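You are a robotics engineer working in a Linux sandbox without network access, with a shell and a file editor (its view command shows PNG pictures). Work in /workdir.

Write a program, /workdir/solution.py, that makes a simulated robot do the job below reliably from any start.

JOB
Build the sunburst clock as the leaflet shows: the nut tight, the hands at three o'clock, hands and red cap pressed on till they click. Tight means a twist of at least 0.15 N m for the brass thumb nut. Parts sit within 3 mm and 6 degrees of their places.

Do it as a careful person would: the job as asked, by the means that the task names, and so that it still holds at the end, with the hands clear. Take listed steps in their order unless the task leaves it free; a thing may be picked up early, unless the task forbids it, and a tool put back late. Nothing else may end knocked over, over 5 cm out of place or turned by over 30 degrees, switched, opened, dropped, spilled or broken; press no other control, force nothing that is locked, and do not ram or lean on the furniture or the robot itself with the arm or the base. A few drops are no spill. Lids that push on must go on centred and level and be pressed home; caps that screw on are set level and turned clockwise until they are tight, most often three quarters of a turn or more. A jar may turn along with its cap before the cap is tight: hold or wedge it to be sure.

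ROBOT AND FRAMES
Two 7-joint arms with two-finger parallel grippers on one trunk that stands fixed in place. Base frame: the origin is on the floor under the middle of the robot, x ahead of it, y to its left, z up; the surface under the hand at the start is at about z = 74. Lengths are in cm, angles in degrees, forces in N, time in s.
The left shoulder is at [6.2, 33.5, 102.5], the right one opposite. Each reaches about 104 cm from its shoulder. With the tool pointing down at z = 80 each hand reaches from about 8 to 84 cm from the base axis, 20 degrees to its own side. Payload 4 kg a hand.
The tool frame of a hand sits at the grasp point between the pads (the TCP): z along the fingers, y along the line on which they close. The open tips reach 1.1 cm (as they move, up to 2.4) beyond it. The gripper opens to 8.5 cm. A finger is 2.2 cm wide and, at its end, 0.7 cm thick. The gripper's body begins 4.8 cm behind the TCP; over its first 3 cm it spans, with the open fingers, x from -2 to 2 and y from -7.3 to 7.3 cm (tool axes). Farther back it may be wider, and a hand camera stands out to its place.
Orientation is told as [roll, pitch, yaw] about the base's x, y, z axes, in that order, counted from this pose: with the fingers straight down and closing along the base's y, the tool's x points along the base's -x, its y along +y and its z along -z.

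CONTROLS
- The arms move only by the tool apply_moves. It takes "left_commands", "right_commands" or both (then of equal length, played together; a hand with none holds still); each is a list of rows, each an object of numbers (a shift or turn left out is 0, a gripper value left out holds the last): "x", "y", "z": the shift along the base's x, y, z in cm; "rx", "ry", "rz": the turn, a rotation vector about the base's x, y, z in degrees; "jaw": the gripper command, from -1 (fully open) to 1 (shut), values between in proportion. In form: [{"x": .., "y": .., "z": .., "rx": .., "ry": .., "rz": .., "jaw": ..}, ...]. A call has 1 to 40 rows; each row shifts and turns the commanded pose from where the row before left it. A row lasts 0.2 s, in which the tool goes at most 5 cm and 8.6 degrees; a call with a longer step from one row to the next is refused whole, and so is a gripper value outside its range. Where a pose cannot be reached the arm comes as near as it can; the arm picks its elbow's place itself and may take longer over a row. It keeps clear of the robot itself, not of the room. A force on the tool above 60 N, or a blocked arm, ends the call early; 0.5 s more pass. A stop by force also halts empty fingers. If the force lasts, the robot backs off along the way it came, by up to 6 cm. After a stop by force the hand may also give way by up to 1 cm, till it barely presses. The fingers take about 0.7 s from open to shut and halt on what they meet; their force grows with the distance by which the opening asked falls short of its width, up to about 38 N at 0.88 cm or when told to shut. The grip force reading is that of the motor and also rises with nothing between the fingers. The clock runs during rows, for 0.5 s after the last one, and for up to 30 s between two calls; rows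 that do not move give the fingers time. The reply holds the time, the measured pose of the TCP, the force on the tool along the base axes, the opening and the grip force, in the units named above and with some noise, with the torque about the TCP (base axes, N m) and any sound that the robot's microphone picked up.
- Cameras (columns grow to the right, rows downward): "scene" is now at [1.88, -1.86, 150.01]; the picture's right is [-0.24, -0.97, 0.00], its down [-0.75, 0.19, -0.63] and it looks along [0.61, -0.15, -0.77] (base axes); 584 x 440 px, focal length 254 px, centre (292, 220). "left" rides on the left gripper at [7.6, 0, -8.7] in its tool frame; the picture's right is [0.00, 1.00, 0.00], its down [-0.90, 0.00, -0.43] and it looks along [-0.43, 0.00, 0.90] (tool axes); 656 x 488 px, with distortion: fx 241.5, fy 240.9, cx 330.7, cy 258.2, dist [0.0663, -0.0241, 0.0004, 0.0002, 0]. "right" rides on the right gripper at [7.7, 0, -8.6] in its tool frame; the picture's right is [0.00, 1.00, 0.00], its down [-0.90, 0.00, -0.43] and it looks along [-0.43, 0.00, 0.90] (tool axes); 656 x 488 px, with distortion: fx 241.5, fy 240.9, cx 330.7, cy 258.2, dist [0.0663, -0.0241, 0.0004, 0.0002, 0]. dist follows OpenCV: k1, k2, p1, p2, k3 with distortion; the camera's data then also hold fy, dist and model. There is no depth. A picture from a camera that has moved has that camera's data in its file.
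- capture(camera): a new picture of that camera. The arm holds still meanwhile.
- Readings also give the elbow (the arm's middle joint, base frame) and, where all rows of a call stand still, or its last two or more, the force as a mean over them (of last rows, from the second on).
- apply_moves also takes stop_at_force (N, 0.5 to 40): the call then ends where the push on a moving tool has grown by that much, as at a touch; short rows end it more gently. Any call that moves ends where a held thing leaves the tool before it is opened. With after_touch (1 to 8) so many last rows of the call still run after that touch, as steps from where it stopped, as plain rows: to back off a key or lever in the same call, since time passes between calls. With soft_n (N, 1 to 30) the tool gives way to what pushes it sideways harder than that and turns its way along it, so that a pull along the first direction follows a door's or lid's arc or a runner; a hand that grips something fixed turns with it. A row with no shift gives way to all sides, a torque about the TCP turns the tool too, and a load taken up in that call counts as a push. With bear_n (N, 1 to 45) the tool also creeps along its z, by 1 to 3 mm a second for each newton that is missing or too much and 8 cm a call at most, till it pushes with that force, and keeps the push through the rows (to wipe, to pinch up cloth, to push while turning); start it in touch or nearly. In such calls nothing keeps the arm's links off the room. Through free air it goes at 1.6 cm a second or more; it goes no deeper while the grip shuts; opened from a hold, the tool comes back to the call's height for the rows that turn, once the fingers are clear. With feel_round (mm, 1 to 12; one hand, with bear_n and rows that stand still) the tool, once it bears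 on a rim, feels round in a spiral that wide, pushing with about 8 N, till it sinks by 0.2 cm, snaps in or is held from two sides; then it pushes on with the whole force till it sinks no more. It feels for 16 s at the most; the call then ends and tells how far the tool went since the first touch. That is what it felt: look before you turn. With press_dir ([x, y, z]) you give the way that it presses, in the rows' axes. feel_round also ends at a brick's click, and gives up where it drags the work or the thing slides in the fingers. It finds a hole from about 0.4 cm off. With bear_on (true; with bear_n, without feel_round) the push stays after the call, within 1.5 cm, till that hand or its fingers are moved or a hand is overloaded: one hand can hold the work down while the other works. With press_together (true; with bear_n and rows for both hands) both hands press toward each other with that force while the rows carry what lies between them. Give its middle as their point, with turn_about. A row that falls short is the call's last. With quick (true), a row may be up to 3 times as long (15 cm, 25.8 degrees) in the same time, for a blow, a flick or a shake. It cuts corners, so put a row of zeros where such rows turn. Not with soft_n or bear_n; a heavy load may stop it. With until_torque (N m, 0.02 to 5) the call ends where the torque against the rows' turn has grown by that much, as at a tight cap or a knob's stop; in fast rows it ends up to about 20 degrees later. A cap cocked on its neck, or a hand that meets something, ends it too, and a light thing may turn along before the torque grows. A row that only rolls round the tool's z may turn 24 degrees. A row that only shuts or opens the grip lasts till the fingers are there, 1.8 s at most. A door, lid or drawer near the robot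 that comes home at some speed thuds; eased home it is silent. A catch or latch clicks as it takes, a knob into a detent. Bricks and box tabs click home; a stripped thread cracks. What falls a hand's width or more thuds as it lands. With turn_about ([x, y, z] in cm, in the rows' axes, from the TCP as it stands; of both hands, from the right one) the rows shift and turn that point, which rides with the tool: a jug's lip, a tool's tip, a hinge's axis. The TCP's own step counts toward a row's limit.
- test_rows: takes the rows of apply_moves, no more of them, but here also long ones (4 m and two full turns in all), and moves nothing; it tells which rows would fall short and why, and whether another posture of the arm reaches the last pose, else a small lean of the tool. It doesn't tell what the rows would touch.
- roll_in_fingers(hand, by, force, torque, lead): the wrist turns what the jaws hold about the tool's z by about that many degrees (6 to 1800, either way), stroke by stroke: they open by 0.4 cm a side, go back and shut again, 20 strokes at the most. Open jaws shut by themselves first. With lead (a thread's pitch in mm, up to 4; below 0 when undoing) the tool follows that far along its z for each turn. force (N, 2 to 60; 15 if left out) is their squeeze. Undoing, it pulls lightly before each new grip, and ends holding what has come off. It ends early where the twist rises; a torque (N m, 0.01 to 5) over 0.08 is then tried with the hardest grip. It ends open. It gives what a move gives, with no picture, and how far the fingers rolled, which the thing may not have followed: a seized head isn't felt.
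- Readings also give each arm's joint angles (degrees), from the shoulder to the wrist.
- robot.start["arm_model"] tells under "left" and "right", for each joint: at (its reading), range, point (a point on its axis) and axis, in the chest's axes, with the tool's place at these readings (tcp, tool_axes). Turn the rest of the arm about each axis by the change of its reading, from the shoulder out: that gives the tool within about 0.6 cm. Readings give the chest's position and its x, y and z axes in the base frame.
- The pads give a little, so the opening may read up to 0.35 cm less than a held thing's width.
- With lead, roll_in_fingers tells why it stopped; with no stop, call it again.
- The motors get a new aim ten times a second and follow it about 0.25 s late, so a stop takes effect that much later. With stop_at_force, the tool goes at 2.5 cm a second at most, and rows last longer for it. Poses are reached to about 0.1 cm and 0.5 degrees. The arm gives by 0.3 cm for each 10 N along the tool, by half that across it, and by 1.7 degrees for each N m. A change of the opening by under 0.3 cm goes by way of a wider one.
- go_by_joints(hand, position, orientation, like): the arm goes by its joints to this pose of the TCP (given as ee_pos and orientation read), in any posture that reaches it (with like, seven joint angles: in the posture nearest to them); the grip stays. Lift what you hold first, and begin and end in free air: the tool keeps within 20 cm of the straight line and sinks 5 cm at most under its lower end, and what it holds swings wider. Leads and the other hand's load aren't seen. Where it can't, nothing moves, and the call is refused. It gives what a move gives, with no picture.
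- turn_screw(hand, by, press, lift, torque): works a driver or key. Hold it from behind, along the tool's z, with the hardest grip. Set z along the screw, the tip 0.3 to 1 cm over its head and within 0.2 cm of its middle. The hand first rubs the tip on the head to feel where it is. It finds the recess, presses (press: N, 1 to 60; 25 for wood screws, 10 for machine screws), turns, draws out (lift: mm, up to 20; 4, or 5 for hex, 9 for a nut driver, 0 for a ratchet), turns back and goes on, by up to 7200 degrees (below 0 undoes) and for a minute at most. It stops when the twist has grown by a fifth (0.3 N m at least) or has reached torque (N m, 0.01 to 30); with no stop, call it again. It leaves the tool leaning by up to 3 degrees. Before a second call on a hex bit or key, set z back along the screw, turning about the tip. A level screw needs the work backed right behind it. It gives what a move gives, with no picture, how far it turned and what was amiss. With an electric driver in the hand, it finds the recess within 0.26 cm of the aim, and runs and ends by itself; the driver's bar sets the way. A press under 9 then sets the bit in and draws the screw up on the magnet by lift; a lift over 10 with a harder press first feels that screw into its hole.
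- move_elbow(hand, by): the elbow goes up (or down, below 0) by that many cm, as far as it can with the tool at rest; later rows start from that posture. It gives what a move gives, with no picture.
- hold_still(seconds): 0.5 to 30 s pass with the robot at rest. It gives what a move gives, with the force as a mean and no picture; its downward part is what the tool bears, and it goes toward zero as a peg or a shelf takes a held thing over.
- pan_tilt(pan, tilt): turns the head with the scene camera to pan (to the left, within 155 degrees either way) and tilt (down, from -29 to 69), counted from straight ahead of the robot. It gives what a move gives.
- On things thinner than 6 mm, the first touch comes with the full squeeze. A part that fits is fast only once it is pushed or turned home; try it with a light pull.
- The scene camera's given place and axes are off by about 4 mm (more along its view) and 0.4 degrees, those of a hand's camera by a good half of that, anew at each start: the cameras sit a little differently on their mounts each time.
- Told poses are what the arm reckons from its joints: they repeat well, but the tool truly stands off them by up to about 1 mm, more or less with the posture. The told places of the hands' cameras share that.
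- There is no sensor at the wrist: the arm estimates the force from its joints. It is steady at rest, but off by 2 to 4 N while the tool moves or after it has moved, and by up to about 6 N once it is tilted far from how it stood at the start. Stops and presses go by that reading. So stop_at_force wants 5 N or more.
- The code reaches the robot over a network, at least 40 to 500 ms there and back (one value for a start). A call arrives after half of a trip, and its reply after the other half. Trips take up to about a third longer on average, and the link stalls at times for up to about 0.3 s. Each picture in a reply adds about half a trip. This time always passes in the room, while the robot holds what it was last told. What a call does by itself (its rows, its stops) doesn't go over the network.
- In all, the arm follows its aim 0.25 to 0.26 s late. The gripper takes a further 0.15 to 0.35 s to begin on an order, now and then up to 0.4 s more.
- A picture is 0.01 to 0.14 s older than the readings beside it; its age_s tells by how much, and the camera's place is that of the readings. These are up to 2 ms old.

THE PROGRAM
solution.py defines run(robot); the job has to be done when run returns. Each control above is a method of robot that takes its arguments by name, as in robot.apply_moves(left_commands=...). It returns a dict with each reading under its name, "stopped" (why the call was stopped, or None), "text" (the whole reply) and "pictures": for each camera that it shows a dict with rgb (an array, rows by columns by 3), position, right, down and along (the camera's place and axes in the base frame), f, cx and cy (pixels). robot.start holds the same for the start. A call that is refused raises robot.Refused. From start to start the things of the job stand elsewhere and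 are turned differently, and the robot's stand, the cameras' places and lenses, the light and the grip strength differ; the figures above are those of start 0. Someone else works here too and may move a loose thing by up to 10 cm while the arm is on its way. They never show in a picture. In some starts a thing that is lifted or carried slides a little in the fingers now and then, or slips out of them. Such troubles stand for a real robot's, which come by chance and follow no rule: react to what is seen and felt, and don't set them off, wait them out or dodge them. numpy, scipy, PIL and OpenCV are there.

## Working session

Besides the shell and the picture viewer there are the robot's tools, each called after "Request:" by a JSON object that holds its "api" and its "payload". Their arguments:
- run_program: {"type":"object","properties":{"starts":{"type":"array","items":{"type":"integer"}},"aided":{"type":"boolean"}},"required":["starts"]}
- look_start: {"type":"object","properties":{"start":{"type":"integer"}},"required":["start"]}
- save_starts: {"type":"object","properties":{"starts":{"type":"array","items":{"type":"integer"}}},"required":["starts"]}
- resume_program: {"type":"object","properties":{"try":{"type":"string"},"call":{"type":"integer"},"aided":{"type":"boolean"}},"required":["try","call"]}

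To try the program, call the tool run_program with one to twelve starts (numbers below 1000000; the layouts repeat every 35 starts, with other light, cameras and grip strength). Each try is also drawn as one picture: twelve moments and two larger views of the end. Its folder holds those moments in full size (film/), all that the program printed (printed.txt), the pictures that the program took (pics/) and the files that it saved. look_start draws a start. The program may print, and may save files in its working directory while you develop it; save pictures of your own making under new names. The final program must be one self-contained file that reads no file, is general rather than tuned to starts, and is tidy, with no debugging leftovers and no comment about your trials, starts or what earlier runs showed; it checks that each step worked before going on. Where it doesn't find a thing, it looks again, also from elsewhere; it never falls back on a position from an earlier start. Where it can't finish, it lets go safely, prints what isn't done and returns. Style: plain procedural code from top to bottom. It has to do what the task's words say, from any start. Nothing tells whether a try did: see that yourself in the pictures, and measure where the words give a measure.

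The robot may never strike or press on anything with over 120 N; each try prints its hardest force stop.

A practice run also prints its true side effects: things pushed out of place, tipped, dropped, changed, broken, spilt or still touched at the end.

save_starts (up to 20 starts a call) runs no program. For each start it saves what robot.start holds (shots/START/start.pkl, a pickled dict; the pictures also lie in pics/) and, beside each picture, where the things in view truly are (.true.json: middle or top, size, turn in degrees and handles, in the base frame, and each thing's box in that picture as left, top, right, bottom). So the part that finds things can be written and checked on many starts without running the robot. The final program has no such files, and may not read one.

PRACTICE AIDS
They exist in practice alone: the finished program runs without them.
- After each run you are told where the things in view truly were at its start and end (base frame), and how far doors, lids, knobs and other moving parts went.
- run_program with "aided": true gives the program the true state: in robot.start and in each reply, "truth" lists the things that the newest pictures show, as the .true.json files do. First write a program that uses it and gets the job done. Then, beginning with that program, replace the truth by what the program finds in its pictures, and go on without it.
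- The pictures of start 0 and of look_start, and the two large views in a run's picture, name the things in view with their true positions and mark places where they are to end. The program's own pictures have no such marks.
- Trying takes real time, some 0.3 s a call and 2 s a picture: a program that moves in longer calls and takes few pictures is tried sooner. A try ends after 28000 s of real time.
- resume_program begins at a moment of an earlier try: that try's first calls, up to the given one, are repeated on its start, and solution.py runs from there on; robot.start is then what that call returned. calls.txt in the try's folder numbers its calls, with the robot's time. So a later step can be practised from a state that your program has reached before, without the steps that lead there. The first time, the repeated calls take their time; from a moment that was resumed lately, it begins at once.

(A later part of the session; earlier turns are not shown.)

```bash
cd /workdir/dev && cat src/d_look.py src/e_plan.py
```

```text
# ---------------------------------------------------------------- looking

def take_picture():
    """A picture of the hand's camera, placed where the arm reckons it to be."""
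    view = make_view(S.robot.capture(camera=S.hand)["pictures"][S.hand])
    view.told = told_tool() @ S.lens[S.hand]
    view.camera = S.bias[S.hand] @ view.told @ S.mount.get(S.hand, np.eye(4))
    view.tool, view.width = S.bias[S.hand] @ told_tool(), reading("grip_width")
    sort_colours(view)
    return view


def look():
    """A picture placed by the board's grid, which also tells how far the arm's readings are off."""
    view = take_picture()
    reckoned = view.camera
    enough = locate_camera(view, 0.12) > 30
    correction = view.camera @ inverse(reckoned)
    if not enough or np.linalg.norm((correction @ view.tool - view.tool)[:3, 3]) > 0.45:
        correction = np.eye(4)
    view.camera, view.tool = correction @ reckoned, correction @ view.tool
    S.drift[S.hand] = correction @ S.bias[S.hand]
    return view


def go_to_see(point, roll, offset):
    """Bring the point to this offset in the tool's frame, leaning no more than the reach requires."""
    outward = unit((point - SHOULDER[S.hand]) * [1, 1, 0])
    yaw = np.degrees(np.arctan2(outward[1], outward[0])) + SIDE[S.hand] * roll
    for lean in range(0, 65, 5):
        axes = turn(lean * np.cross(outward, UP)) @ turn(yaw * UP) @ DOWN
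        T = pose(axes, point - axes @ offset)
        T = raised(T, max(3 - clearance(T, gripper_discs(OPEN), 2.0), BOARD_TOP + SPINDLE + 3.5 - T[2, 3], 0))
        if posture(S.hand, T)[0] < 70.5:
            break
    travel(T, OPEN)


def find_board():
    """Turn the head till the board is seen."""
    pan, tilt = S.reply["head pan, tilt"]
    for more in (0, 30, -30, 60, -60):
        S.reply = S.robot.pan_tilt(pan=pan + more, tilt=tilt)
        S.board, share = board_in(make_view(S.robot.capture(camera="scene")["pictures"]["scene"]))
        if share > 0.5:
            return
    raise Trouble("the project board is not to be seen")


def circle_round(point):
    """Three pictures of a point on the board, with the hand rolled a third of a turn between them."""
    views = []
    for roll in (60, 180, 300):
        go_to_see(point, roll + 12 * (S.troubles % 3), [0, 0, 14])
        views.append(take_picture())
    return views


def calibrate(views):
    """From views placed by the grid, work out how the camera truly sits on the hand."""
    if min([locate_camera(view, 0.4) for view in views]) < 30:
        raise Trouble("the board's grid is not to be seen")

    def unpack(p):
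        return nudged(np.eye(4), np.r_[p[:3], 0, 0, p[3]], S.board[:3, 3]), pose(turn(p[7:]), p[4:7])

    def misfit(p):
        bias, mount = unpack(p)
        errors = [inverse(view.camera) @ bias @ view.told @ mount for view in views]
        return np.concatenate([np.r_[E[:3, 3] / 0.04, turn_of(E[:3, :3]) / 0.1] for E in errors]
                              + [p / [1, 1, 0.05, 2, 0.25, 0.25, 0.25, 0.3, 0.3, 0.3]])

    fit = least_squares(misfit, np.zeros(10))
    if np.abs(fit.fun).max() > 8:
        raise Trouble("the views of the grid disagree")
    S.bias[S.hand], S.mount[S.hand] = unpack(fit.x)


def find_movement():
    """Fix the board's place by the movement in its cradle, and measure the movement."""
    find_board()
    S.hand = S.main = min(SIDE, key=lambda hand: np.linalg.norm(S.board[:3, 3] - SHOULDER[hand]))
    S.bias[S.hand], S.mount = np.eye(4), {}
    views = circle_round(apply(S.board, [0, -1, 0]))
    sightings = [T for T, score in (detect("movement", view) for view in views) if score > 0.35]
    if len(sightings) < 2:
        raise Trouble("the movement is not to be seen")
    place = np.mean([T[:3, 3] for T in sightings], 0)
    S.board = pose(S.board[:3, :3], place) @ inverse(CRADLE)
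    calibrate(views)
    T, score = refine("movement", views, S.board @ CRADLE, LYING)
    if score < 0.35 or apart(T, S.board @ CRADLE) > 0.6:
        raise Trouble("the movement is not in its cradle")
    S.where["movement"] = quarter_turn(views, T, 2.4, pin_shine)[0]
    return True


def use(hand):
    """Go on with this arm; the other one makes room."""
    if hand != S.hand:
        travel(rest_pose(S.hand))
        S.hand = hand
    if hand not in S.mount:
        spots = apply(S.board, [[x, -4, 0] for x in range(-32, 33, 4)])
        calibrate(circle_round(min(spots, key=lambda spot: np.linalg.norm(spot - SHOULDER[hand]))))


def survey(names):
    """Look over the board, from other sides too, till these parts are found."""
    best = {name: 0.28 if PARTS[name].plate else 0.42 for name in names}
    for roll, y in ((180, 0), (110, -8), (250, 8)):
        for x in (0, 26, -28):
            use(S.main)
            go_to_see(apply(S.board, [x, y, 0]), roll, [6, 0, 22])
            view = look()
            for name in names:
                T, score = detect(name, view)
                if score > best[name]:
                    S.where[name], best[name] = T, score
        if all(name in S.where for name in names):
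            break
    return True


def inspect(name):
    """Measure from close by and from two sides how the part lies; search for it where it has gone."""
    span = PARTS[name].span
    for rolls in ((225, 135), (270, 180), (90, 180), (135, 225)):
        if name not in S.where:
            survey([name])
        views, sightings = [], []
        for roll in rolls if name in S.where else ():
            place = S.where[name][:3, 3]
            distance = {hand: np.linalg.norm((place - SHOULDER[hand])[:2]) for hand in SIDE}
            use(S.main if distance[S.main] < 86 else min(SIDE, key=distance.get))
            go_to_see(place, roll, [0.9 + 0.37 * span, 0, 8.4 + 0.5 * span])
            view = look()
            T, score = detect(name, view)
            if score > (0.25 if PARTS[name].plate else 0.4):
                S.where[name] = T
                views.append(view)
                sightings.append(T)
        if len(views) == 2:
            T, score = measure(name, views, sightings)
            if score > 0.45:
                S.where[name] = T
                return
        if not views:
            S.where.pop(name, None)
    raise Trouble(f"the {PARTS[name].title} is not to be found")


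# ---------------------------------------------------------------- planning

def seat_of(name):
    return S.where["movement"] @ level_pose(0, 0, PARTS[name].seat)


def opening_for(name):
    return PARTS[name].width + 1.6


def grasps(name):
    """Tool poses in the part's frame that hold it, how awkward each is, and which suit mounting."""
    part, found = PARTS[name], []
    for handle in part.handles:
        facing = np.degrees(np.arctan2(-handle[1], -handle[0])) if part.plate else part.pointer or 0
        for twist, lean in product(range(-180, 180, 15), (0, 5, 10, 15, 20, 30, 40, -10, -20)):
            axes = turn((facing + twist + 180) * UP) @ turn([0, lean, 0]) @ DOWN
            off_middle = np.clip(-lean / 30, -0.5, 0.5)
            height = 0.2 + (1.1 - abs(off_middle)) * abs(np.sin(np.radians(lean)))
            if height > 0.5 + 0.15 * part.plate:
                continue
            grasp = pose(axes, handle + height * UP - axes @ [off_middle, 0, tip_length(part.width)])
            askew = abs(twist) * bool(part.marks)
            suits = askew <= 135 if part.plate else lean == 0 and askew <= 60
            found.append((grasp, abs(lean) / 10 + askew / 40, suits))
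    return [np.array(column) for column in zip(*found)]


def effort(hand, name, tools, lift):
    """How hard it is to hold the part with the tool at these poses, coming from lift cm above."""
    discs = gripper_discs(opening_for(name))
    cost = np.maximum(strain(hand, tools), strain(hand, raised(tools, lift)))
    for margin, least, penalty in ((-0.45, 0.08, np.inf), (-0.2, 0.08, 4), (0, 0.08, 6), (0.6, 0.08, 1),
                                   (2, -7, 4)):
        left = np.isfinite(cost)
        cost[left] += np.where(clearance(tools[left], discs, margin, name) < least, penalty, 0)
    for failed in S.failed:
        alike = np.einsum("...ij,ij", tools[..., :3, :3], failed[:3, :3]) > 1 + 2 * np.cos(np.radians(35))
        cost += 2 * (alike & (np.linalg.norm((tools - failed)[..., :3, 3], axis=-1) < 2))
    return cost


def room_from_sunburst(name, T):
    """How far the part at poses T is from the rim of the mounted sunburst."""
    discs = part_discs(name, np.eye(4))
    gaps = np.linalg.norm(carried(T, discs)[..., :2] - S.where["movement"][:2, 3], axis=-1) - discs[:, 3]
    return gaps.min(-1) - PARTS["sunburst"].span + 99 * (name == "sunburst")


def free_places(name):
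    """Poses at which the part could be set down on the board, with their costs, the best first."""
    now, discs = S.where[name], part_discs(name, np.eye(4))
    x, y, spin = np.mgrid[-36:37:2, -12:13:2, -180:180:30].reshape(3, -1)
    places = pose(turn((yaw_of(now) + spin)[:, None] * UP), apply(S.board, np.c_[x, y, 0 * x]))
    room = room_from_sunburst(name, places)
    overhang = np.maximum(np.abs(x) - BOARD_HALF[0], np.abs(y) - BOARD_HALF[1]) + PARTS[name].span
    free = (clearance(raised(places, 0.1), discs, 1.3, name) > 0) & (room > 1.7) & (overhang < 2)
    cramped = (clearance(raised(places, 0.1), discs, 3.0, name) < 0) * 1.5 + ramp(room, 3.5, 1.7)
    costs = np.linalg.norm((places - now)[:, :2, 3], axis=1) / 10 + np.abs(spin) / 90
    costs += cramped + 2 * ramp(overhang, -8, 2)
    return [(costs[i], places[i]) for i in costs.argsort() if free[i]][:600]


def plan_righting(name):
    """For a part on its rim: the arm, the grasp, and a leaning pose from which it settles on its base."""
    part = PARTS[name]
    grasp = pose(turn([0, 90, 0]) @ DOWN, [tip_length(part.width) - 0.55, 0, part.height / 2 + 0.45])
    costs, places = (np.array(column) for column in zip(*free_places(name)))
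    places = places @ pose(turn([0, -30, 0]), [0, 0, 0.15 + part.radius / 2])
    costs[clearance(places @ grasp, WRIST_DISCS) < 1] = np.inf
    totals = {hand: effort(hand, name, S.where[name] @ grasp[None], 3) + effort(hand, name, places @ grasp, 3)
              + costs + 2 * (hand != S.main) for hand in SIDE}
    hand = min(SIDE, key=lambda hand: totals[hand].min())
    if np.isinf(totals[hand].min()):
        raise Trouble(f"the {part.title} cannot be set upright where it lies")
    return hand, grasp, places[totals[hand].argmin()]


def plan(name, to_clock):
    """Choose the arm and the grasp, and the pose to bring the part to: its seat or a handier place."""
    part, now = PARTS[name], S.where[name]
    holds, awkward, suits = grasps(name)
    spins = np.array([0] if part.marks else range(-180, 180, 15))
    seats = seat_of(name) @ pose(turn(spins[:, None] * UP), 0)
    spinning = np.abs(wrap(yaw_of(seats) - yaw_of(now)))[:, None] / 180
    taking, mounting, best = {}, {}, (np.inf,)
    for hand in SIDE:
        handling = awkward + 2 * (hand != S.main)
        taking[hand] = handling + effort(hand, name, now @ holds, 3)
        seating = spinning + effort(hand, name, seats[:, None] @ holds, SPINDLE + 1.2 - part.seat)
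        mounting[hand] = np.where(suits, handling + seating.min(0), np.inf)
        direct = taking[hand] + np.where(suits, seating.min(0), np.inf)
        i = direct.argmin()
        if to_clock and (tilt_of(now) < 3 or on_shaft(now)) and direct[i] < best[0]:
            best = direct[i], hand, holds[i], seats[seating[:, i].argmin()]
    least = sum(min(costs[hand].min() for hand in SIDE) for costs in (taking, mounting))
    for cost, T in free_places(name) if np.isfinite(least) and not on_shaft(now) else ():
        if 1 + cost + least > best[0]:
            break
        there = {hand: effort(hand, name, T @ holds, 3) for hand in SIDE}
        onward = min((there[hand] + mounting[hand]).min() for hand in SIDE)
        for hand in SIDE:
            totals = 1 + cost + taking[hand] + there[hand] + onward
            if totals.min() < best[0]:
                best = totals.min(), hand, holds[totals.argmin()], T
    if len(best) == 1:
        raise Trouble(f"the {part.title} cannot be grasped where it lies")
    return best[1:]
```

Request:
{"api": "run_program", "payload": {"starts": [70000,70001,70002,70003,70004,70005,70006,70007,70008,70009,70010,70011]}}

```text
start 70000: the program ran to its end; ended at 848 s after 333 calls; force stops 0; side effects: none; picture: runs/051_start70000/film.png
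truly, at the start (base frame, cm): gold sunburst middle [95.5, 4.7, 75.7], turned -52.0 degrees; marble clock face middle [62.2, -37.1, 75.7], turned 148.0 degrees; purple spacer ring middle [45.7, -18.7, 75.2], turned -41.0 degrees; brass thumb nut middle [44.1, -36.9, 75.2], turned 71.0 degrees; short hour hand middle [54.6, -16.7, 75.2], turned -58.0 degrees; long minute hand middle [47.6, -27.0, 75.2], turned -135.0 degrees; red shaft cap middle [39.1, -23.3, 75.4], turned -47.0 degrees
truly, at the end (base frame, cm): gold sunburst middle [72.5, -15.9, 77.3], turned -137.0 degrees; marble clock face middle [72.5, -15.9, 77.8], turned -137.0 degrees; purple spacer ring middle [72.5, -15.9, 77.8], turned -46.0 degrees; brass thumb nut middle [72.5, -15.9, 78.7], turned 53.0 degrees; short hour hand middle [71.4, -16.9, 79.8], turned -138.0 degrees; long minute hand middle [74.0, -17.6, 80.7], turned -137.0 degrees; red shaft cap middle [72.5, -15.9, 81.7], turned -48.0 degrees; clock movement middle [72.5, -15.9, 78.3], turned -135.0 degrees; blue project board middle [71.1, -14.5, 75.0], turned -135.0 degrees; clock leaflet middle [87.8, -41.2, 87.3], turned -138.0 degrees

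start 70001: the program ran to its end; ended at 759 s after 313 calls; force stops 0; side effects: none; picture: runs/051_start70001/film.png
truly, at the start (base frame, cm): gold sunburst middle [67.8, 73.0, 75.7], turned 69.0 degrees; marble clock face middle [71.5, 35.8, 75.7], turned -88.0 degrees; purple spacer ring middle [50.2, 10.8, 75.2], turned -103.0 degrees; brass thumb nut middle [62.7, 10.7, 75.2], turned 51.0 degrees; short hour hand middle [53.9, 31.0, 75.2], turned -161.0 degrees; long minute hand middle [59.5, 21.5, 75.2], turned 122.0 degrees; red shaft cap middle [58.3, 7.2, 74.9], turned -17.0 degrees; blue project board middle [65.5, 50.0, 75.0], turned -90.0 degrees; clock movement middle [67.5, 50.0, 78.3], turned -90.0 degrees
truly, at the end (base frame, cm): gold sunburst middle [67.5, 50.0, 77.3], turned -91.0 degrees; marble clock face middle [67.5, 50.1, 77.8], turned -91.0 degrees; purple spacer ring middle [67.5, 50.0, 77.8], turned -109.0 degrees; brass thumb nut middle [67.5, 50.0, 78.7], turned 20.0 degrees; short hour hand middle [67.4, 48.6, 79.8], turned -91.0 degrees; long minute hand middle [69.7, 50.0, 80.7], turned -91.0 degrees; red shaft cap middle [67.5, 50.0, 81.7], turned -15.0 degrees; blue project board middle [65.5, 50.0, 75.0], turned -90.0 degrees; clock leaflet middle [97.0, 42.4, 87.3], turned -84.0 degrees

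start 70002: the program ran to its end; ended at 1035 s after 455 calls; force stops 0; side effects: none; picture: runs/051_start70002/film.png
truly, at the start (base frame, cm): gold sunburst middle [95.0, 10.4, 75.7], turned 4.0 degrees; marble clock face middle [68.1, -27.9, 75.7], turned -139.0 degrees; purple spacer ring middle [62.6, -16.1, 75.2], turned 119.0 degrees; brass thumb nut middle [44.3, -46.1, 75.2], turned 112.0 degrees; short hour hand middle [53.9, -18.4, 75.2], turned -64.0 degrees; long minute hand middle [44.7, -19.4, 75.2], turned -26.0 degrees; red shaft cap middle [35.3, -28.9, 75.4], turned -57.0 degrees
truly, at the end (base frame, cm): gold sunburst middle [72.5, -16.0, 77.3], turned -137.0 degrees; marble clock face middle [72.5, -16.0, 77.8], turned -138.0 degrees; purple spacer ring middle [72.5, -16.0, 77.8], turned 115.0 degrees; brass thumb nut middle [72.5, -16.0, 78.7], turned 100.0 degrees; short hour hand middle [71.4, -16.9, 79.8], turned -138.0 degrees; long minute hand middle [74.0, -17.6, 80.7], turned -137.0 degrees; red shaft cap middle [72.5, -16.0, 81.7], turned -60.0 degrees; clock movement middle [72.5, -16.0, 78.3], turned -135.0 degrees; blue project board middle [71.1, -14.5, 75.0], turned -135.0 degrees; clock leaflet middle [99.6, -29.8, 87.3], turned -128.0 degrees

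start 70003: the program ran to its end; ended at 708 s after 282 calls; force stops 0; side effects: none; picture: runs/051_start70003/film.png
truly, at the start (base frame, cm): gold sunburst middle [62.8, 61.2, 75.7], turned 9.0 degrees; marble clock face middle [65.8, 20.7, 75.7], turned 29.0 degrees; purple spacer ring middle [75.7, 6.8, 75.2], turned 37.0 degrees; brass thumb nut middle [64.4, 8.3, 75.2], turned 150.0 degrees; short hour hand middle [45.9, 21.5, 75.2], turned 98.0 degrees; long minute hand middle [48.8, 14.6, 75.2], turned -4.0 degrees; red shaft cap middle [57.9, 2.7, 75.4], turned -172.0 degrees; clock movement middle [62.5, 40.0, 78.3], turned -90.0 degrees; blue project board middle [60.5, 40.0, 75.0], turned -90.0 degrees
truly, at the end (base frame, cm): gold sunburst middle [62.5, 40.0, 77.3], turned -92.0 degrees; marble clock face middle [62.6, 40.0, 77.8], turned -92.0 degrees; purple spacer ring middle [62.5, 40.0, 77.8], turned 31.0 degrees; brass thumb nut middle [62.5, 40.0, 78.7], turned 128.0 degrees; short hour hand middle [62.5, 38.6, 79.8], turned -92.0 degrees; long minute hand middle [64.8, 39.9, 80.7], turned -91.0 degrees; red shaft cap middle [62.5, 40.0, 81.7], turned -174.0 degrees; blue project board middle [60.5, 40.0, 75.0], turned -90.0 degrees; clock leaflet middle [93.4, 43.3, 87.3], turned -92.0 degrees

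start 70004: the program ran to its end; ended at 934 s after 356 calls; force stops 0; side effects: none; picture: runs/051_start70004/film.png
truly, at the start (base frame, cm): gold sunburst middle [97.2, 10.2, 75.7], turned 84.0 degrees; marble clock face middle [59.6, -29.5, 75.7], turned -120.0 degrees; purple spacer ring middle [45.7, -46.1, 75.2], turned 178.0 degrees; brass thumb nut middle [43.1, -38.3, 75.2], turned 44.0 degrees; short hour hand middle [51.7, -11.6, 75.2], turned 177.0 degrees; long minute hand middle [45.9, -25.6, 75.2], turned -69.0 degrees; red shaft cap middle [37.5, -27.9, 75.4], turned -7.0 degrees; clock movement middle [72.5, -15.9, 78.3], turned -135.0 degrees
truly, at the end (base frame, cm): gold sunburst middle [72.6, -15.9, 77.3], turned -139.0 degrees; marble clock face middle [72.6, -15.9, 77.8], turned -139.0 degrees; purple spacer ring middle [72.6, -16.0, 77.8], turned 173.0 degrees; brass thumb nut middle [72.5, -16.0, 78.7], turned 27.0 degrees; short hour hand middle [71.5, -16.9, 79.8], turned -138.0 degrees; long minute hand middle [74.0, -17.6, 80.7], turned -138.0 degrees; red shaft cap middle [72.5, -16.0, 81.7], turned -5.0 degrees; clock movement middle [72.5, -16.0, 78.3], turned -135.0 degrees; blue project board middle [71.1, -14.5, 75.0], turned -135.0 degrees; clock leaflet middle [97.8, -34.5, 87.3], turned -141.0 degrees

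start 70005: the program ran to its end; ended at 796 s after 271 calls; force stops 0; side effects: none; picture: runs/051_start70005/film.png
truly, at the start (base frame, cm): gold sunburst middle [62.9, 68.2, 75.7], turned -71.0 degrees; marble clock face middle [75.1, 1.0, 75.7], turned 0.0 degrees; purple spacer ring middle [55.1, 3.4, 75.2], turned 65.0 degrees; brass thumb nut middle [65.0, -1.7, 75.2], turned -166.0 degrees; short hour hand middle [50.8, 25.7, 75.2], turned 89.0 degrees; long minute hand middle [49.6, 16.6, 75.2], turned 1.0 degrees; red shaft cap middle [60.5, 9.1, 75.4], turned -14.0 degrees; clock movement middle [67.5, 40.0, 78.3], turned -90.0 degrees; blue project board middle [65.5, 40.0, 75.0], turned -90.0 degrees
truly, at the end (base frame, cm): gold sunburst middle [67.4, 40.0, 77.3], turned -93.0 degrees; marble clock face middle [67.5, 40.0, 77.8], turned -93.0 degrees; purple spacer ring middle [67.5, 40.0, 77.8], turned 61.0 degrees; brass thumb nut middle [67.5, 40.0, 78.7], turned 166.0 degrees; short hour hand middle [67.4, 38.6, 79.8], turned -92.0 degrees; long minute hand middle [69.7, 39.9, 80.7], turned -92.0 degrees; red shaft cap middle [67.5, 40.0, 81.7], turned -16.0 degrees; blue project board middle [65.5, 40.0, 75.0], turned -90.0 degrees; clock leaflet middle [97.6, 48.3, 87.3], turned -83.0 degrees

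start 70006: the program ran to its end; ended at 840 s after 360 calls; force stops 0; side effects: none; picture: runs/051_start70006/film.png
truly, at the start (base frame, cm): gold sunburst middle [82.7, 2.4, 75.7], turned 55.0 degrees; marble clock face middle [57.6, -34.2, 75.7], turned -152.0 degrees; purple spacer ring middle [58.6, -50.8, 75.1], turned 62.0 degrees; brass thumb nut middle [40.3, -40.4, 75.2], turned 85.0 degrees; short hour hand middle [55.6, -19.7, 75.2], turned -162.0 degrees; long minute hand middle [47.7, -20.6, 75.2], turned -40.0 degrees; red shaft cap middle [42.8, -26.5, 75.4], turned 78.0 degrees; blue project board middle [71.1, -14.5, 75.0], turned -135.0 degrees; clock movement middle [72.5, -15.9, 78.3], turned -135.0 degrees
truly, at the end (base frame, cm): gold sunburst middle [72.5, -15.9, 77.3], turned -138.0 degrees; marble clock face middle [72.5, -15.9, 77.8], turned -139.0 degrees; purple spacer ring middle [72.5, -16.0, 77.8], turned 55.0 degrees; brass thumb nut middle [72.5, -15.9, 78.7], turned 62.0 degrees; short hour hand middle [71.5, -16.9, 79.8], turned -137.0 degrees; long minute hand middle [74.0, -17.6, 80.7], turned -137.0 degrees; red shaft cap middle [72.5, -15.9, 81.7], turned 75.0 degrees; clock movement middle [72.5, -15.9, 78.3], turned -135.0 degrees; blue project board middle [71.1, -14.5, 75.0], turned -135.0 degrees; clock leaflet middle [88.5, -39.9, 87.3], turned -135.0 degrees

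start 70007: the program ran to its end; ended at 828 s after 288 calls; force stops 0; side effects: none; picture: runs/051_start70007/film.png
truly, at the start (base frame, cm): gold sunburst middle [85.7, -1.6, 75.7], turned -15.0 degrees; marble clock face middle [63.3, -31.5, 75.7], turned -161.0 degrees; purple spacer ring middle [49.1, -34.7, 75.2], turned 160.0 degrees; brass thumb nut middle [43.8, -42.1, 75.2], turned -156.0 degrees; short hour hand middle [54.2, -15.6, 75.2], turned 100.0 degrees; long minute hand middle [49.4, -25.0, 75.2], turned -156.0 degrees; red shaft cap middle [38.7, -33.0, 75.4], turned 104.0 degrees; clock movement middle [72.5, -15.9, 78.3], turned -135.0 degrees
truly, at the end (base frame, cm): gold sunburst middle [72.5, -15.9, 77.3], turned -137.0 degrees; marble clock face middle [72.5, -15.9, 77.8], turned -137.0 degrees; purple spacer ring middle [72.5, -15.9, 77.8], turned 156.0 degrees; brass thumb nut middle [72.5, -16.0, 78.7], turned 179.0 degrees; short hour hand middle [71.4, -16.9, 79.8], turned -138.0 degrees; long minute hand middle [74.0, -17.6, 80.7], turned -137.0 degrees; red shaft cap middle [72.5, -16.0, 81.7], turned 76.0 degrees; clock movement middle [72.5, -16.0, 78.3], turned -135.0 degrees; blue project board middle [71.1, -14.5, 75.0], turned -135.0 degrees; clock leaflet middle [99.6, -28.8, 87.3], turned -130.0 degrees

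start 70008: the program ran to its end; ended at 890 s after 364 calls; force stops 0; side effects: none; picture: runs/051_start70008/film.png
truly, at the start (base frame, cm): gold sunburst middle [94.3, 7.5, 75.7], turned 38.0 degrees; marble clock face middle [56.8, -47.5, 75.7], turned -83.0 degrees; purple spacer ring middle [45.5, -19.4, 75.2], turned 39.0 degrees; brass thumb nut middle [43.9, -37.1, 75.2], turned 117.0 degrees; short hour hand middle [54.4, -10.1, 75.2], turned 57.0 degrees; long minute hand middle [55.7, -23.6, 75.2], turned -67.0 degrees; red shaft cap middle [46.6, -27.0, 75.4], turned 96.0 degrees
truly, at the end (base frame, cm): gold sunburst middle [72.5, -16.0, 77.3], turned -139.0 degrees; marble clock face middle [72.6, -16.0, 77.8], turned -139.0 degrees; purple spacer ring middle [72.5, -16.0, 77.8], turned 35.0 degrees; brass thumb nut middle [72.5, -16.0, 78.7], turned 100.0 degrees; short hour hand middle [71.4, -16.9, 79.8], turned -139.0 degrees; long minute hand middle [74.0, -17.7, 80.7], turned -138.0 degrees; red shaft cap middle [72.5, -16.0, 81.7], turned 89.0 degrees; clock movement middle [72.5, -16.0, 78.3], turned -135.0 degrees; blue project board middle [71.1, -14.5, 75.0], turned -135.0 degrees; clock leaflet middle [99.5, -31.7, 87.3], turned -144.0 degrees

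start 70009: the program ran to its end; ended at 705 s after 273 calls; force stops 0; side effects: none; picture: runs/051_start70009/film.png
truly, at the start (base frame, cm): gold sunburst middle [95.0, 10.2, 75.7], turned 130.0 degrees; marble clock face middle [60.6, -40.2, 75.7], turned 132.0 degrees; purple spacer ring middle [45.5, -30.6, 75.2], turned -90.0 degrees; brass thumb nut middle [52.0, -33.7, 75.2], turned -89.0 degrees; short hour hand middle [57.4, -21.1, 75.2], turned -95.0 degrees; long minute hand middle [47.3, -18.6, 75.2], turned -109.0 degrees; red shaft cap middle [41.8, -23.4, 75.4], turned 6.0 degrees; clock movement middle [72.5, -15.9, 78.3], turned -135.0 degrees; blue project board middle [71.1, -14.5, 75.0], turned -135.0 degrees
truly, at the end (base frame, cm): gold sunburst middle [72.5, -15.9, 77.3], turned -137.0 degrees; marble clock face middle [72.5, -15.9, 77.8], turned -137.0 degrees; purple spacer ring middle [72.5, -15.9, 77.8], turned -93.0 degrees; brass thumb nut middle [72.5, -15.9, 78.7], turned -114.0 degrees; short hour hand middle [71.5, -16.9, 79.8], turned -137.0 degrees; long minute hand middle [74.0, -17.6, 80.7], turned -136.0 degrees; red shaft cap middle [72.5, -15.9, 81.7], turned 4.0 degrees; clock movement middle [72.5, -15.9, 78.3], turned -135.0 degrees; blue project board middle [71.1, -14.5, 75.0], turned -135.0 degrees; clock leaflet middle [94.0, -32.0, 87.3], turned -136.0 degrees

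start 70010: the program ran to its end; ended at 812 s after 348 calls; force stops 0; side effects: none; picture: runs/051_start70010/film.png
truly, at the start (base frame, cm): gold sunburst middle [90.0, 0.9, 75.7], turned -133.0 degrees; marble clock face middle [60.7, -38.9, 75.7], turned -52.0 degrees; purple spacer ring middle [58.5, -22.5, 75.2], turned -34.0 degrees; brass thumb nut middle [47.3, -41.5, 75.2], turned 158.0 degrees; short hour hand middle [43.8, -20.9, 75.2], turned -138.0 degrees; long minute hand middle [47.5, -27.1, 75.2], turned -135.0 degrees; red shaft cap middle [47.2, -33.1, 75.4], turned 5.0 degrees; clock movement middle [72.5, -15.9, 78.3], turned -135.0 degrees
truly, at the end (base frame, cm): gold sunburst middle [72.5, -15.9, 77.3], turned -138.0 degrees; marble clock face middle [72.5, -15.9, 77.8], turned -138.0 degrees; purple spacer ring middle [72.5, -15.9, 77.8], turned -38.0 degrees; brass thumb nut middle [72.5, -16.0, 78.7], turned 142.0 degrees; short hour hand middle [71.4, -16.9, 79.8], turned -137.0 degrees; long minute hand middle [74.0, -17.6, 80.7], turned -137.0 degrees; red shaft cap middle [72.5, -16.0, 81.7], turned -2.0 degrees; clock movement middle [72.5, -16.0, 78.3], turned -135.0 degrees; blue project board middle [71.1, -14.5, 75.0], turned -135.0 degrees; clock leaflet middle [88.7, -42.1, 87.3], turned -130.0 degrees

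start 70011: the program ran to its end; ended at 865 s after 359 calls; force stops 0; side effects: none; picture: runs/051_start70011/film.png
truly, at the start (base frame, cm): gold sunburst middle [64.0, 69.9, 75.7], turned 142.0 degrees; marble clock face middle [77.4, 14.9, 75.7], turned 78.0 degrees; purple spacer ring middle [74.0, 40.3, 75.2], turned 176.0 degrees; brass thumb nut middle [63.1, 10.5, 75.2], turned 110.0 degrees; short hour hand middle [57.6, 35.6, 75.2], turned 139.0 degrees; long minute hand middle [50.9, 19.9, 75.2], turned 17.0 degrees; red shaft cap middle [58.4, 9.5, 75.4], turned -102.0 degrees; blue project board middle [65.5, 45.0, 75.0], turned -90.0 degrees; clock movement middle [67.5, 45.0, 78.3], turned -90.0 degrees
truly, at the end (base frame, cm): gold sunburst middle [67.5, 44.9, 77.3], turned -91.0 degrees; marble clock face middle [67.5, 44.9, 77.8], turned -91.0 degrees; purple spacer ring middle [67.5, 44.9, 77.8], turned 172.0 degrees; brass thumb nut middle [67.5, 45.0, 78.7], turned 92.0 degrees; short hour hand middle [67.5, 43.6, 79.8], turned -90.0 degrees; long minute hand middle [69.8, 45.0, 80.7], turned -89.0 degrees; red shaft cap middle [67.5, 45.0, 81.7], turned -105.0 degrees; blue project board middle [65.5, 45.0, 75.0], turned -90.0 degrees; clock leaflet middle [95.1, 52.4, 87.3], turned -95.0 degrees
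```

```bash
cd /workdir && wc -c runs/051_*/printed.txt | head -13; cat > dev/t43.py <<'P'
import sys,glob,itertools
for d in sorted(glob.glob(f'/workdir/runs/{sys.argv[1]}_*')):
    C=[l.split() for l in open(d+'/calls.txt')]
    k=[c[3] for c in C]; rolls=[i for i,x in enumerate(k) if x=='roll_in_fingers']
    runs=[(len(list(g))) for x,g in itertools.groupby(k[rolls[-1]+1:]) if x=='apply_moves']
    print(d.split('start')[1],'calls',len(C),'rolls at',[C[i][0] for i in rolls],'stretches of moves after',[n for n in runs if n>10])
P
python3 dev/t43.py 051; python3 - <<'P'
import itertools
C=[l.split() for l in open('/workdir/runs/051_start70002/calls.txt')]
print(' '.join('%s%s:%d'%(x[0] if x!='capture' else 'C',g[0][0],len(g)) for x,g in ((x,list(g)) for x,g in itertools.groupby(C,key=lambda c:c[3]))))
P
ls runs/051_start70002/pics | wc -l; ls runs/051_start70002/pics | sed -n 1,12p
```

```text
0 runs/051_start70000/printed.txt
0 runs/051_start70001/printed.txt
0 runs/051_start70002/printed.txt
0 runs/051_start70003/printed.txt
0 runs/051_start70004/printed.txt
0 runs/051_start70005/printed.txt
0 runs/051_start70006/printed.txt
0 runs/051_start70007/printed.txt
0 runs/051_start70008/printed.txt
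0 runs/051_start70009/printed.txt
0 runs/051_start70010/printed.txt
0 runs/051_start70011/printed.txt
0 total
70000 calls 333 rolls at ['141', '143', '145', '147'] stretches of moves after [89]
70001 calls 313 rolls at ['161', '163', '165', '167'] stretches of moves after [32]
70002 calls 455 rolls at ['247', '249', '251', '253'] stretches of moves after [89]
70003 calls 282 rolls at ['143', '145', '147', '149'] stretches of moves after [35]
70004 calls 356 rolls at ['164', '166', '168', '170'] stretches of moves after [89]
70005 calls 271 rolls at ['139', '141', '143', '145'] stretches of moves after [29]
70006 calls 360 rolls at ['168', '170', '172', '174'] stretches of moves after [89]
70007 calls 288 rolls at ['158', '160', '162', '164'] stretches of moves after [26]
70008 calls 364 rolls at ['168', '170', '172', '174'] stretches of moves after [89]
70009 calls 273 rolls at ['147', '149', '151', '153'] stretches of moves after [23]
70010 calls 348 rolls at ['141', '143', '145', '147'] stretches of moves after [89]
70011 calls 359 rolls at ['166', '168', '170', '172'] stretches of moves after [89]
g1:2 p3:1 C4:1 a5:2 C7:1 a8:2 C10:1 a11:2 C13:1 a14:2 C16:1 a17:2 C19:1 a20:2 C22:1 a23:2 C25:1 a26:2 C28:1 a29:2 C31:1 a32:4 C36:1 a37:2 C39:1 a40:2 C42:1 a43:2 C45:1 a46:1 C47:1 a48:5 C53:1 a54:2 C56:1 a57:2 C59:1 a60:2 C62:1 a63:2 C65:1 a66:2 C68:1 a69:5 C74:1 a75:2 C77:1 a78:3 C81:1 a82:2 C84:1 a85:2 C87:1 a88:2 C90:1 a91:2 C93:1 a94:2 C96:1 a97:2 C99:1 a100:1 C101:1 a102:6 C108:1 a109:2 C111:1 a112:2 C114:1 a115:2 C117:1 a118:1 C119:1 a120:2 C122:1 a123:6 C129:1 a130:2 C132:1 a133:2 C135:1 a136:2 C138:1 a139:2 C141:1 a142:2 C144:1 a145:1 C146:1 a147:2 C149:1 a150:6 C156:1 a157:2 C159:1 a160:2 C162:1 a163:2 C165:1 a166:2 C168:1 a169:2 C171:1 a172:1 C173:1 a174:6 C180:1 a181:2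 C183:1 a184:2 C186:1 a187:2 C189:1 a190:2 C192:1 a193:2 C195:1 a196:5 C201:1 a202:2 C204:1 a205:2 C207:1 a208:2 C210:1 a211:5 C216:1 a217:2 C219:1 a220:2 C222:1 a223:2 C225:1 a226:5 C231:1 a232:2 C234:1 a235:2 C237:1 a238:2 C240:1 a241:1 C242:1 a243:4 r247:1 a248:1 r249:1 a250:1 r251:1 a252:1 r253:1 a254:89 C343:1 a344:2 C346:1 a347:2 C349:1 a350:2 C352:1 a353:2 C355:1 a356:2 C358:1 a359:2 C361:1 a362:2 C364:1 a365:1 C366:1 a367:2 C369:1 a370:6 C376:1 a377:2 C379:1 a380:2 C382:1 a383:2 C385:1 a386:2 C388:1 a389:2 C391:1 a392:1 C393:1 a394:2 C396:1 a397:6 C403:1 a404:2 C406:1 a407:2 C409:1 a410:2 C412:1 a413:2 C415:1 a416:2 C418:1 a419:1 C420:1 a421:5 C426:1 a427:2 C429:1 a430:2 C432:1 a433:2 C435:1 a436:1 C437:1 a438:6 C444:1 a445:2 C447:1 a448:2 C450:1 a451:2 C453:1 a454:2
216
000_left.json
000_left.png
000_right.json
000_right.png
000_scene.json
000_scene.png
006_scene.json
006_scene.png
010_right.json
010_right.png
014_right.json
014_right.png
```

View /workdir/runs/051_start70002/film.png

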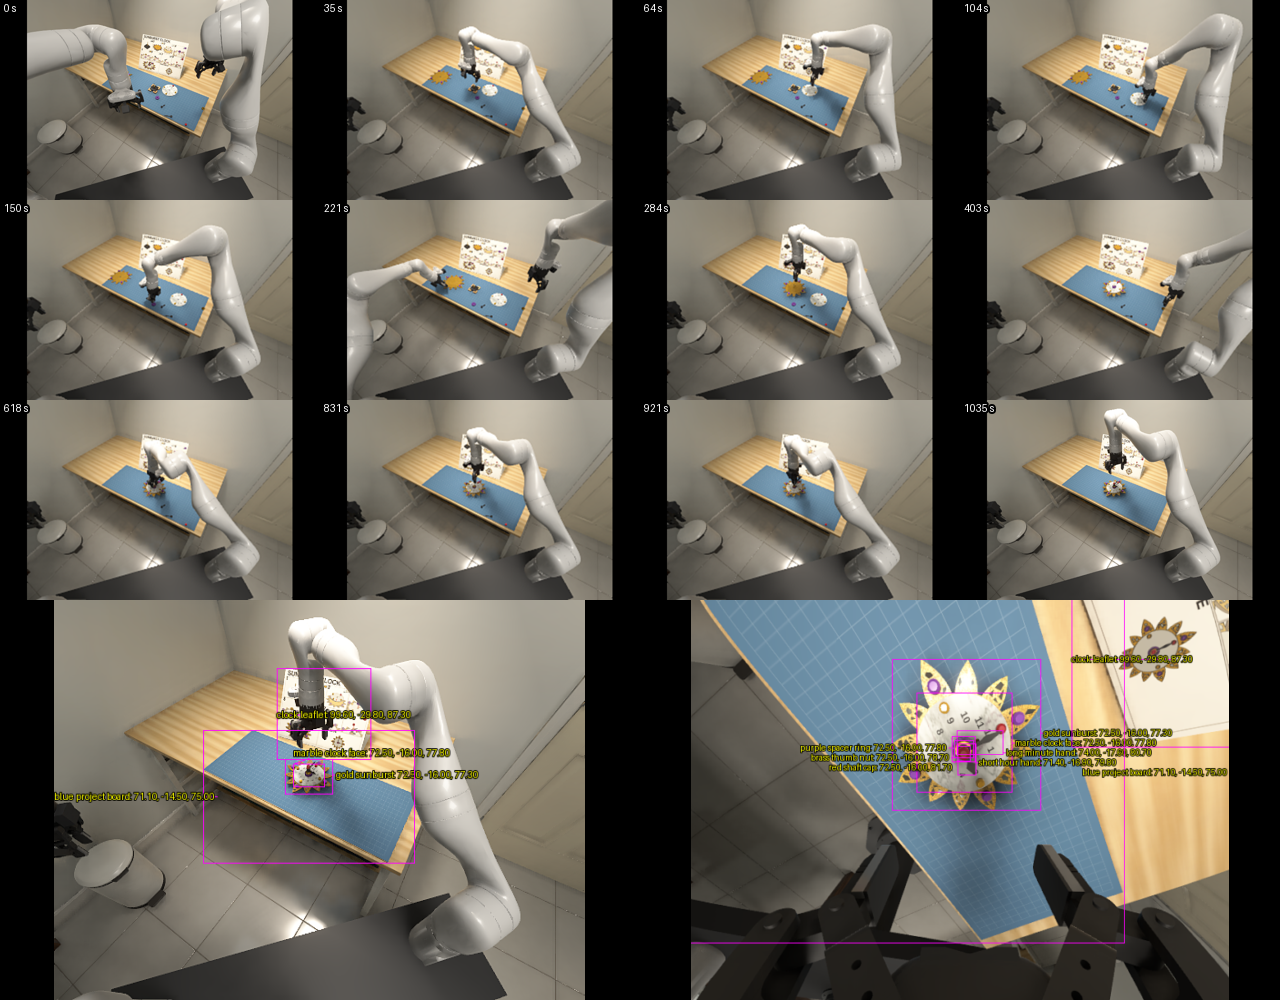

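```bash
cd /workdir && cp solution.py dev/final_051.py && cat > solution.py <<'P'
def run(robot):
    h='right'
    def mv(rows,**k): return robot.apply_moves(**{h+'_commands':rows},**k)
    def yaws():
        t={x['name']:x for x in robot.capture(camera=h)['truth']}
        return [int(t[n]['yaw']) for n in ('brass thumb nut','clock movement')]
    def series(n=9):
        out=[]
        for i in range(n):
            r0=mv([{'jaw':1}]); r=mv([{'rz':-2}]*2+[{},{}]); r3=mv([{'jaw':0.25}])
            out.append('%d(%.2f)'%(round(100*(r[h+'_moment'][2]-r3[h+'_moment'][2])),r[h+'_grip_width']))
        mv([{'rz':4}]*n+[{},{}])
        print(' '.join(out),'g',r[h+'_gripper_force'],yaws())
    print(yaws(),robot.start[h+'_ee_pos'],robot.start[h+'_orientation'])
    mv([{'rz':8}]*12+[{},{}])
    series()
    for step,n in ((8,8),(24,3),(24,3),(24,3)):
        mv([{'jaw':1}]); r=mv([{'rz':-step}]*n); mv([{'jaw':0.25}]); mv([{'rz':8}]*(step*n//8)+[{},{}])
        print('sweep',step,n,yaws(),r.get('heard'),r[h+'_ee_pos'])
    p=r[h+'_ee_pos']
    r=robot.roll_in_fingers(hand=h,by=200,force=60,torque=0.6)
    print('roll',r['stopped'],r.get('fingers rolled'),r.get('heard'),yaws(),r[h+'_ee_pos'])
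    r=robot.roll_in_fingers(hand=h,by=200,force=60,torque=0.3)
    print('roll',r['stopped'],r.get('fingers rolled'),r.get('heard'),yaws(),r[h+'_ee_pos'])
    mv([{'jaw':0.25}])
    series()
P
```

```text
(no output)
```

Request:
{"api": "resume_program", "payload": {"try": "051_start70002", "call": 338, "aided": true}}

```text
start 70002: the program ran to its end; ended at 976 s after 85 calls; force stops 0; side effects: none; picture: runs/052_start70002/film.png
truly, at the start (base frame, cm): gold sunburst middle [95.0, 10.4, 75.7], turned 4.0 degrees; marble clock face middle [68.1, -27.9, 75.7], turned -139.0 degrees; purple spacer ring middle [62.6, -16.1, 75.2], turned 119.0 degrees; brass thumb nut middle [44.3, -46.1, 75.2], turned 112.0 degrees; short hour hand middle [53.9, -18.4, 75.2], turned -64.0 degrees; long minute hand middle [44.7, -19.4, 75.2], turned -26.0 degrees; red shaft cap middle [35.3, -28.9, 75.4], turned -57.0 degrees
truly, at the end (base frame, cm): gold sunburst middle [72.5, -15.9, 77.3], turned -138.0 degrees; marble clock face middle [72.5, -15.9, 77.8], turned -139.0 degrees; purple spacer ring middle [72.5, -15.9, 77.8], turned 112.0 degrees; brass thumb nut middle [72.5, -15.9, 78.7], turned 94.0 degrees; short hour hand middle [53.9, -18.4, 75.2], turned -64.0 degrees; long minute hand middle [44.7, -19.4, 75.2], turned -26.0 degrees; red shaft cap middle [35.3, -28.9, 75.4], turned -57.0 degrees; clock movement middle [72.5, -15.9, 78.3], turned -136.0 degrees; blue project board middle [71.1, -14.5, 75.0], turned -135.0 degrees; clock leaflet middle [99.6, -29.8, 87.3], turned -128.0 degrees
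[99, -136] [72.53, -15.88, 80.86] [0.0, 0.2, 104.1]
10(2.35) 25(2.41) 8(2.41) -8(2.41) -5(2.35) 13(2.32) 10(2.32) 25(2.35) 10(2.35) g 28.2 [98, -136]
sweep 8 8 [98, -136] None [72.47, -15.87, 80.85]
sweep 24 3 [97, -136] None [72.5, -15.89, 80.9]
sweep 24 3 [97, -136] None [72.51, -15.91, 80.89]
sweep 24 3 [97, -136] None [72.51, -15.91, 80.89]
roll None 200.0 None [96, -136] [72.54, -15.96, 80.88]
roll the twist at the wrist rose to the torque asked for 187.0 None [97, -134] [72.58, -15.97, 80.88]
24(2.35) 24(2.41) 6(2.41) 8(2.41) 6(2.35) 14(2.32) 5(2.32) 18(2.35) 14(2.41) g 27.7 [94, -136]
```

```bash
cd /workdir && cp dev/final_051.py solution.py
```

```text
(no output)
```

```bash
cd /workdir && cmp solution.py runs/051_start70000/solution.py && echo same as the tried file
```

```text
same as the tried file
```

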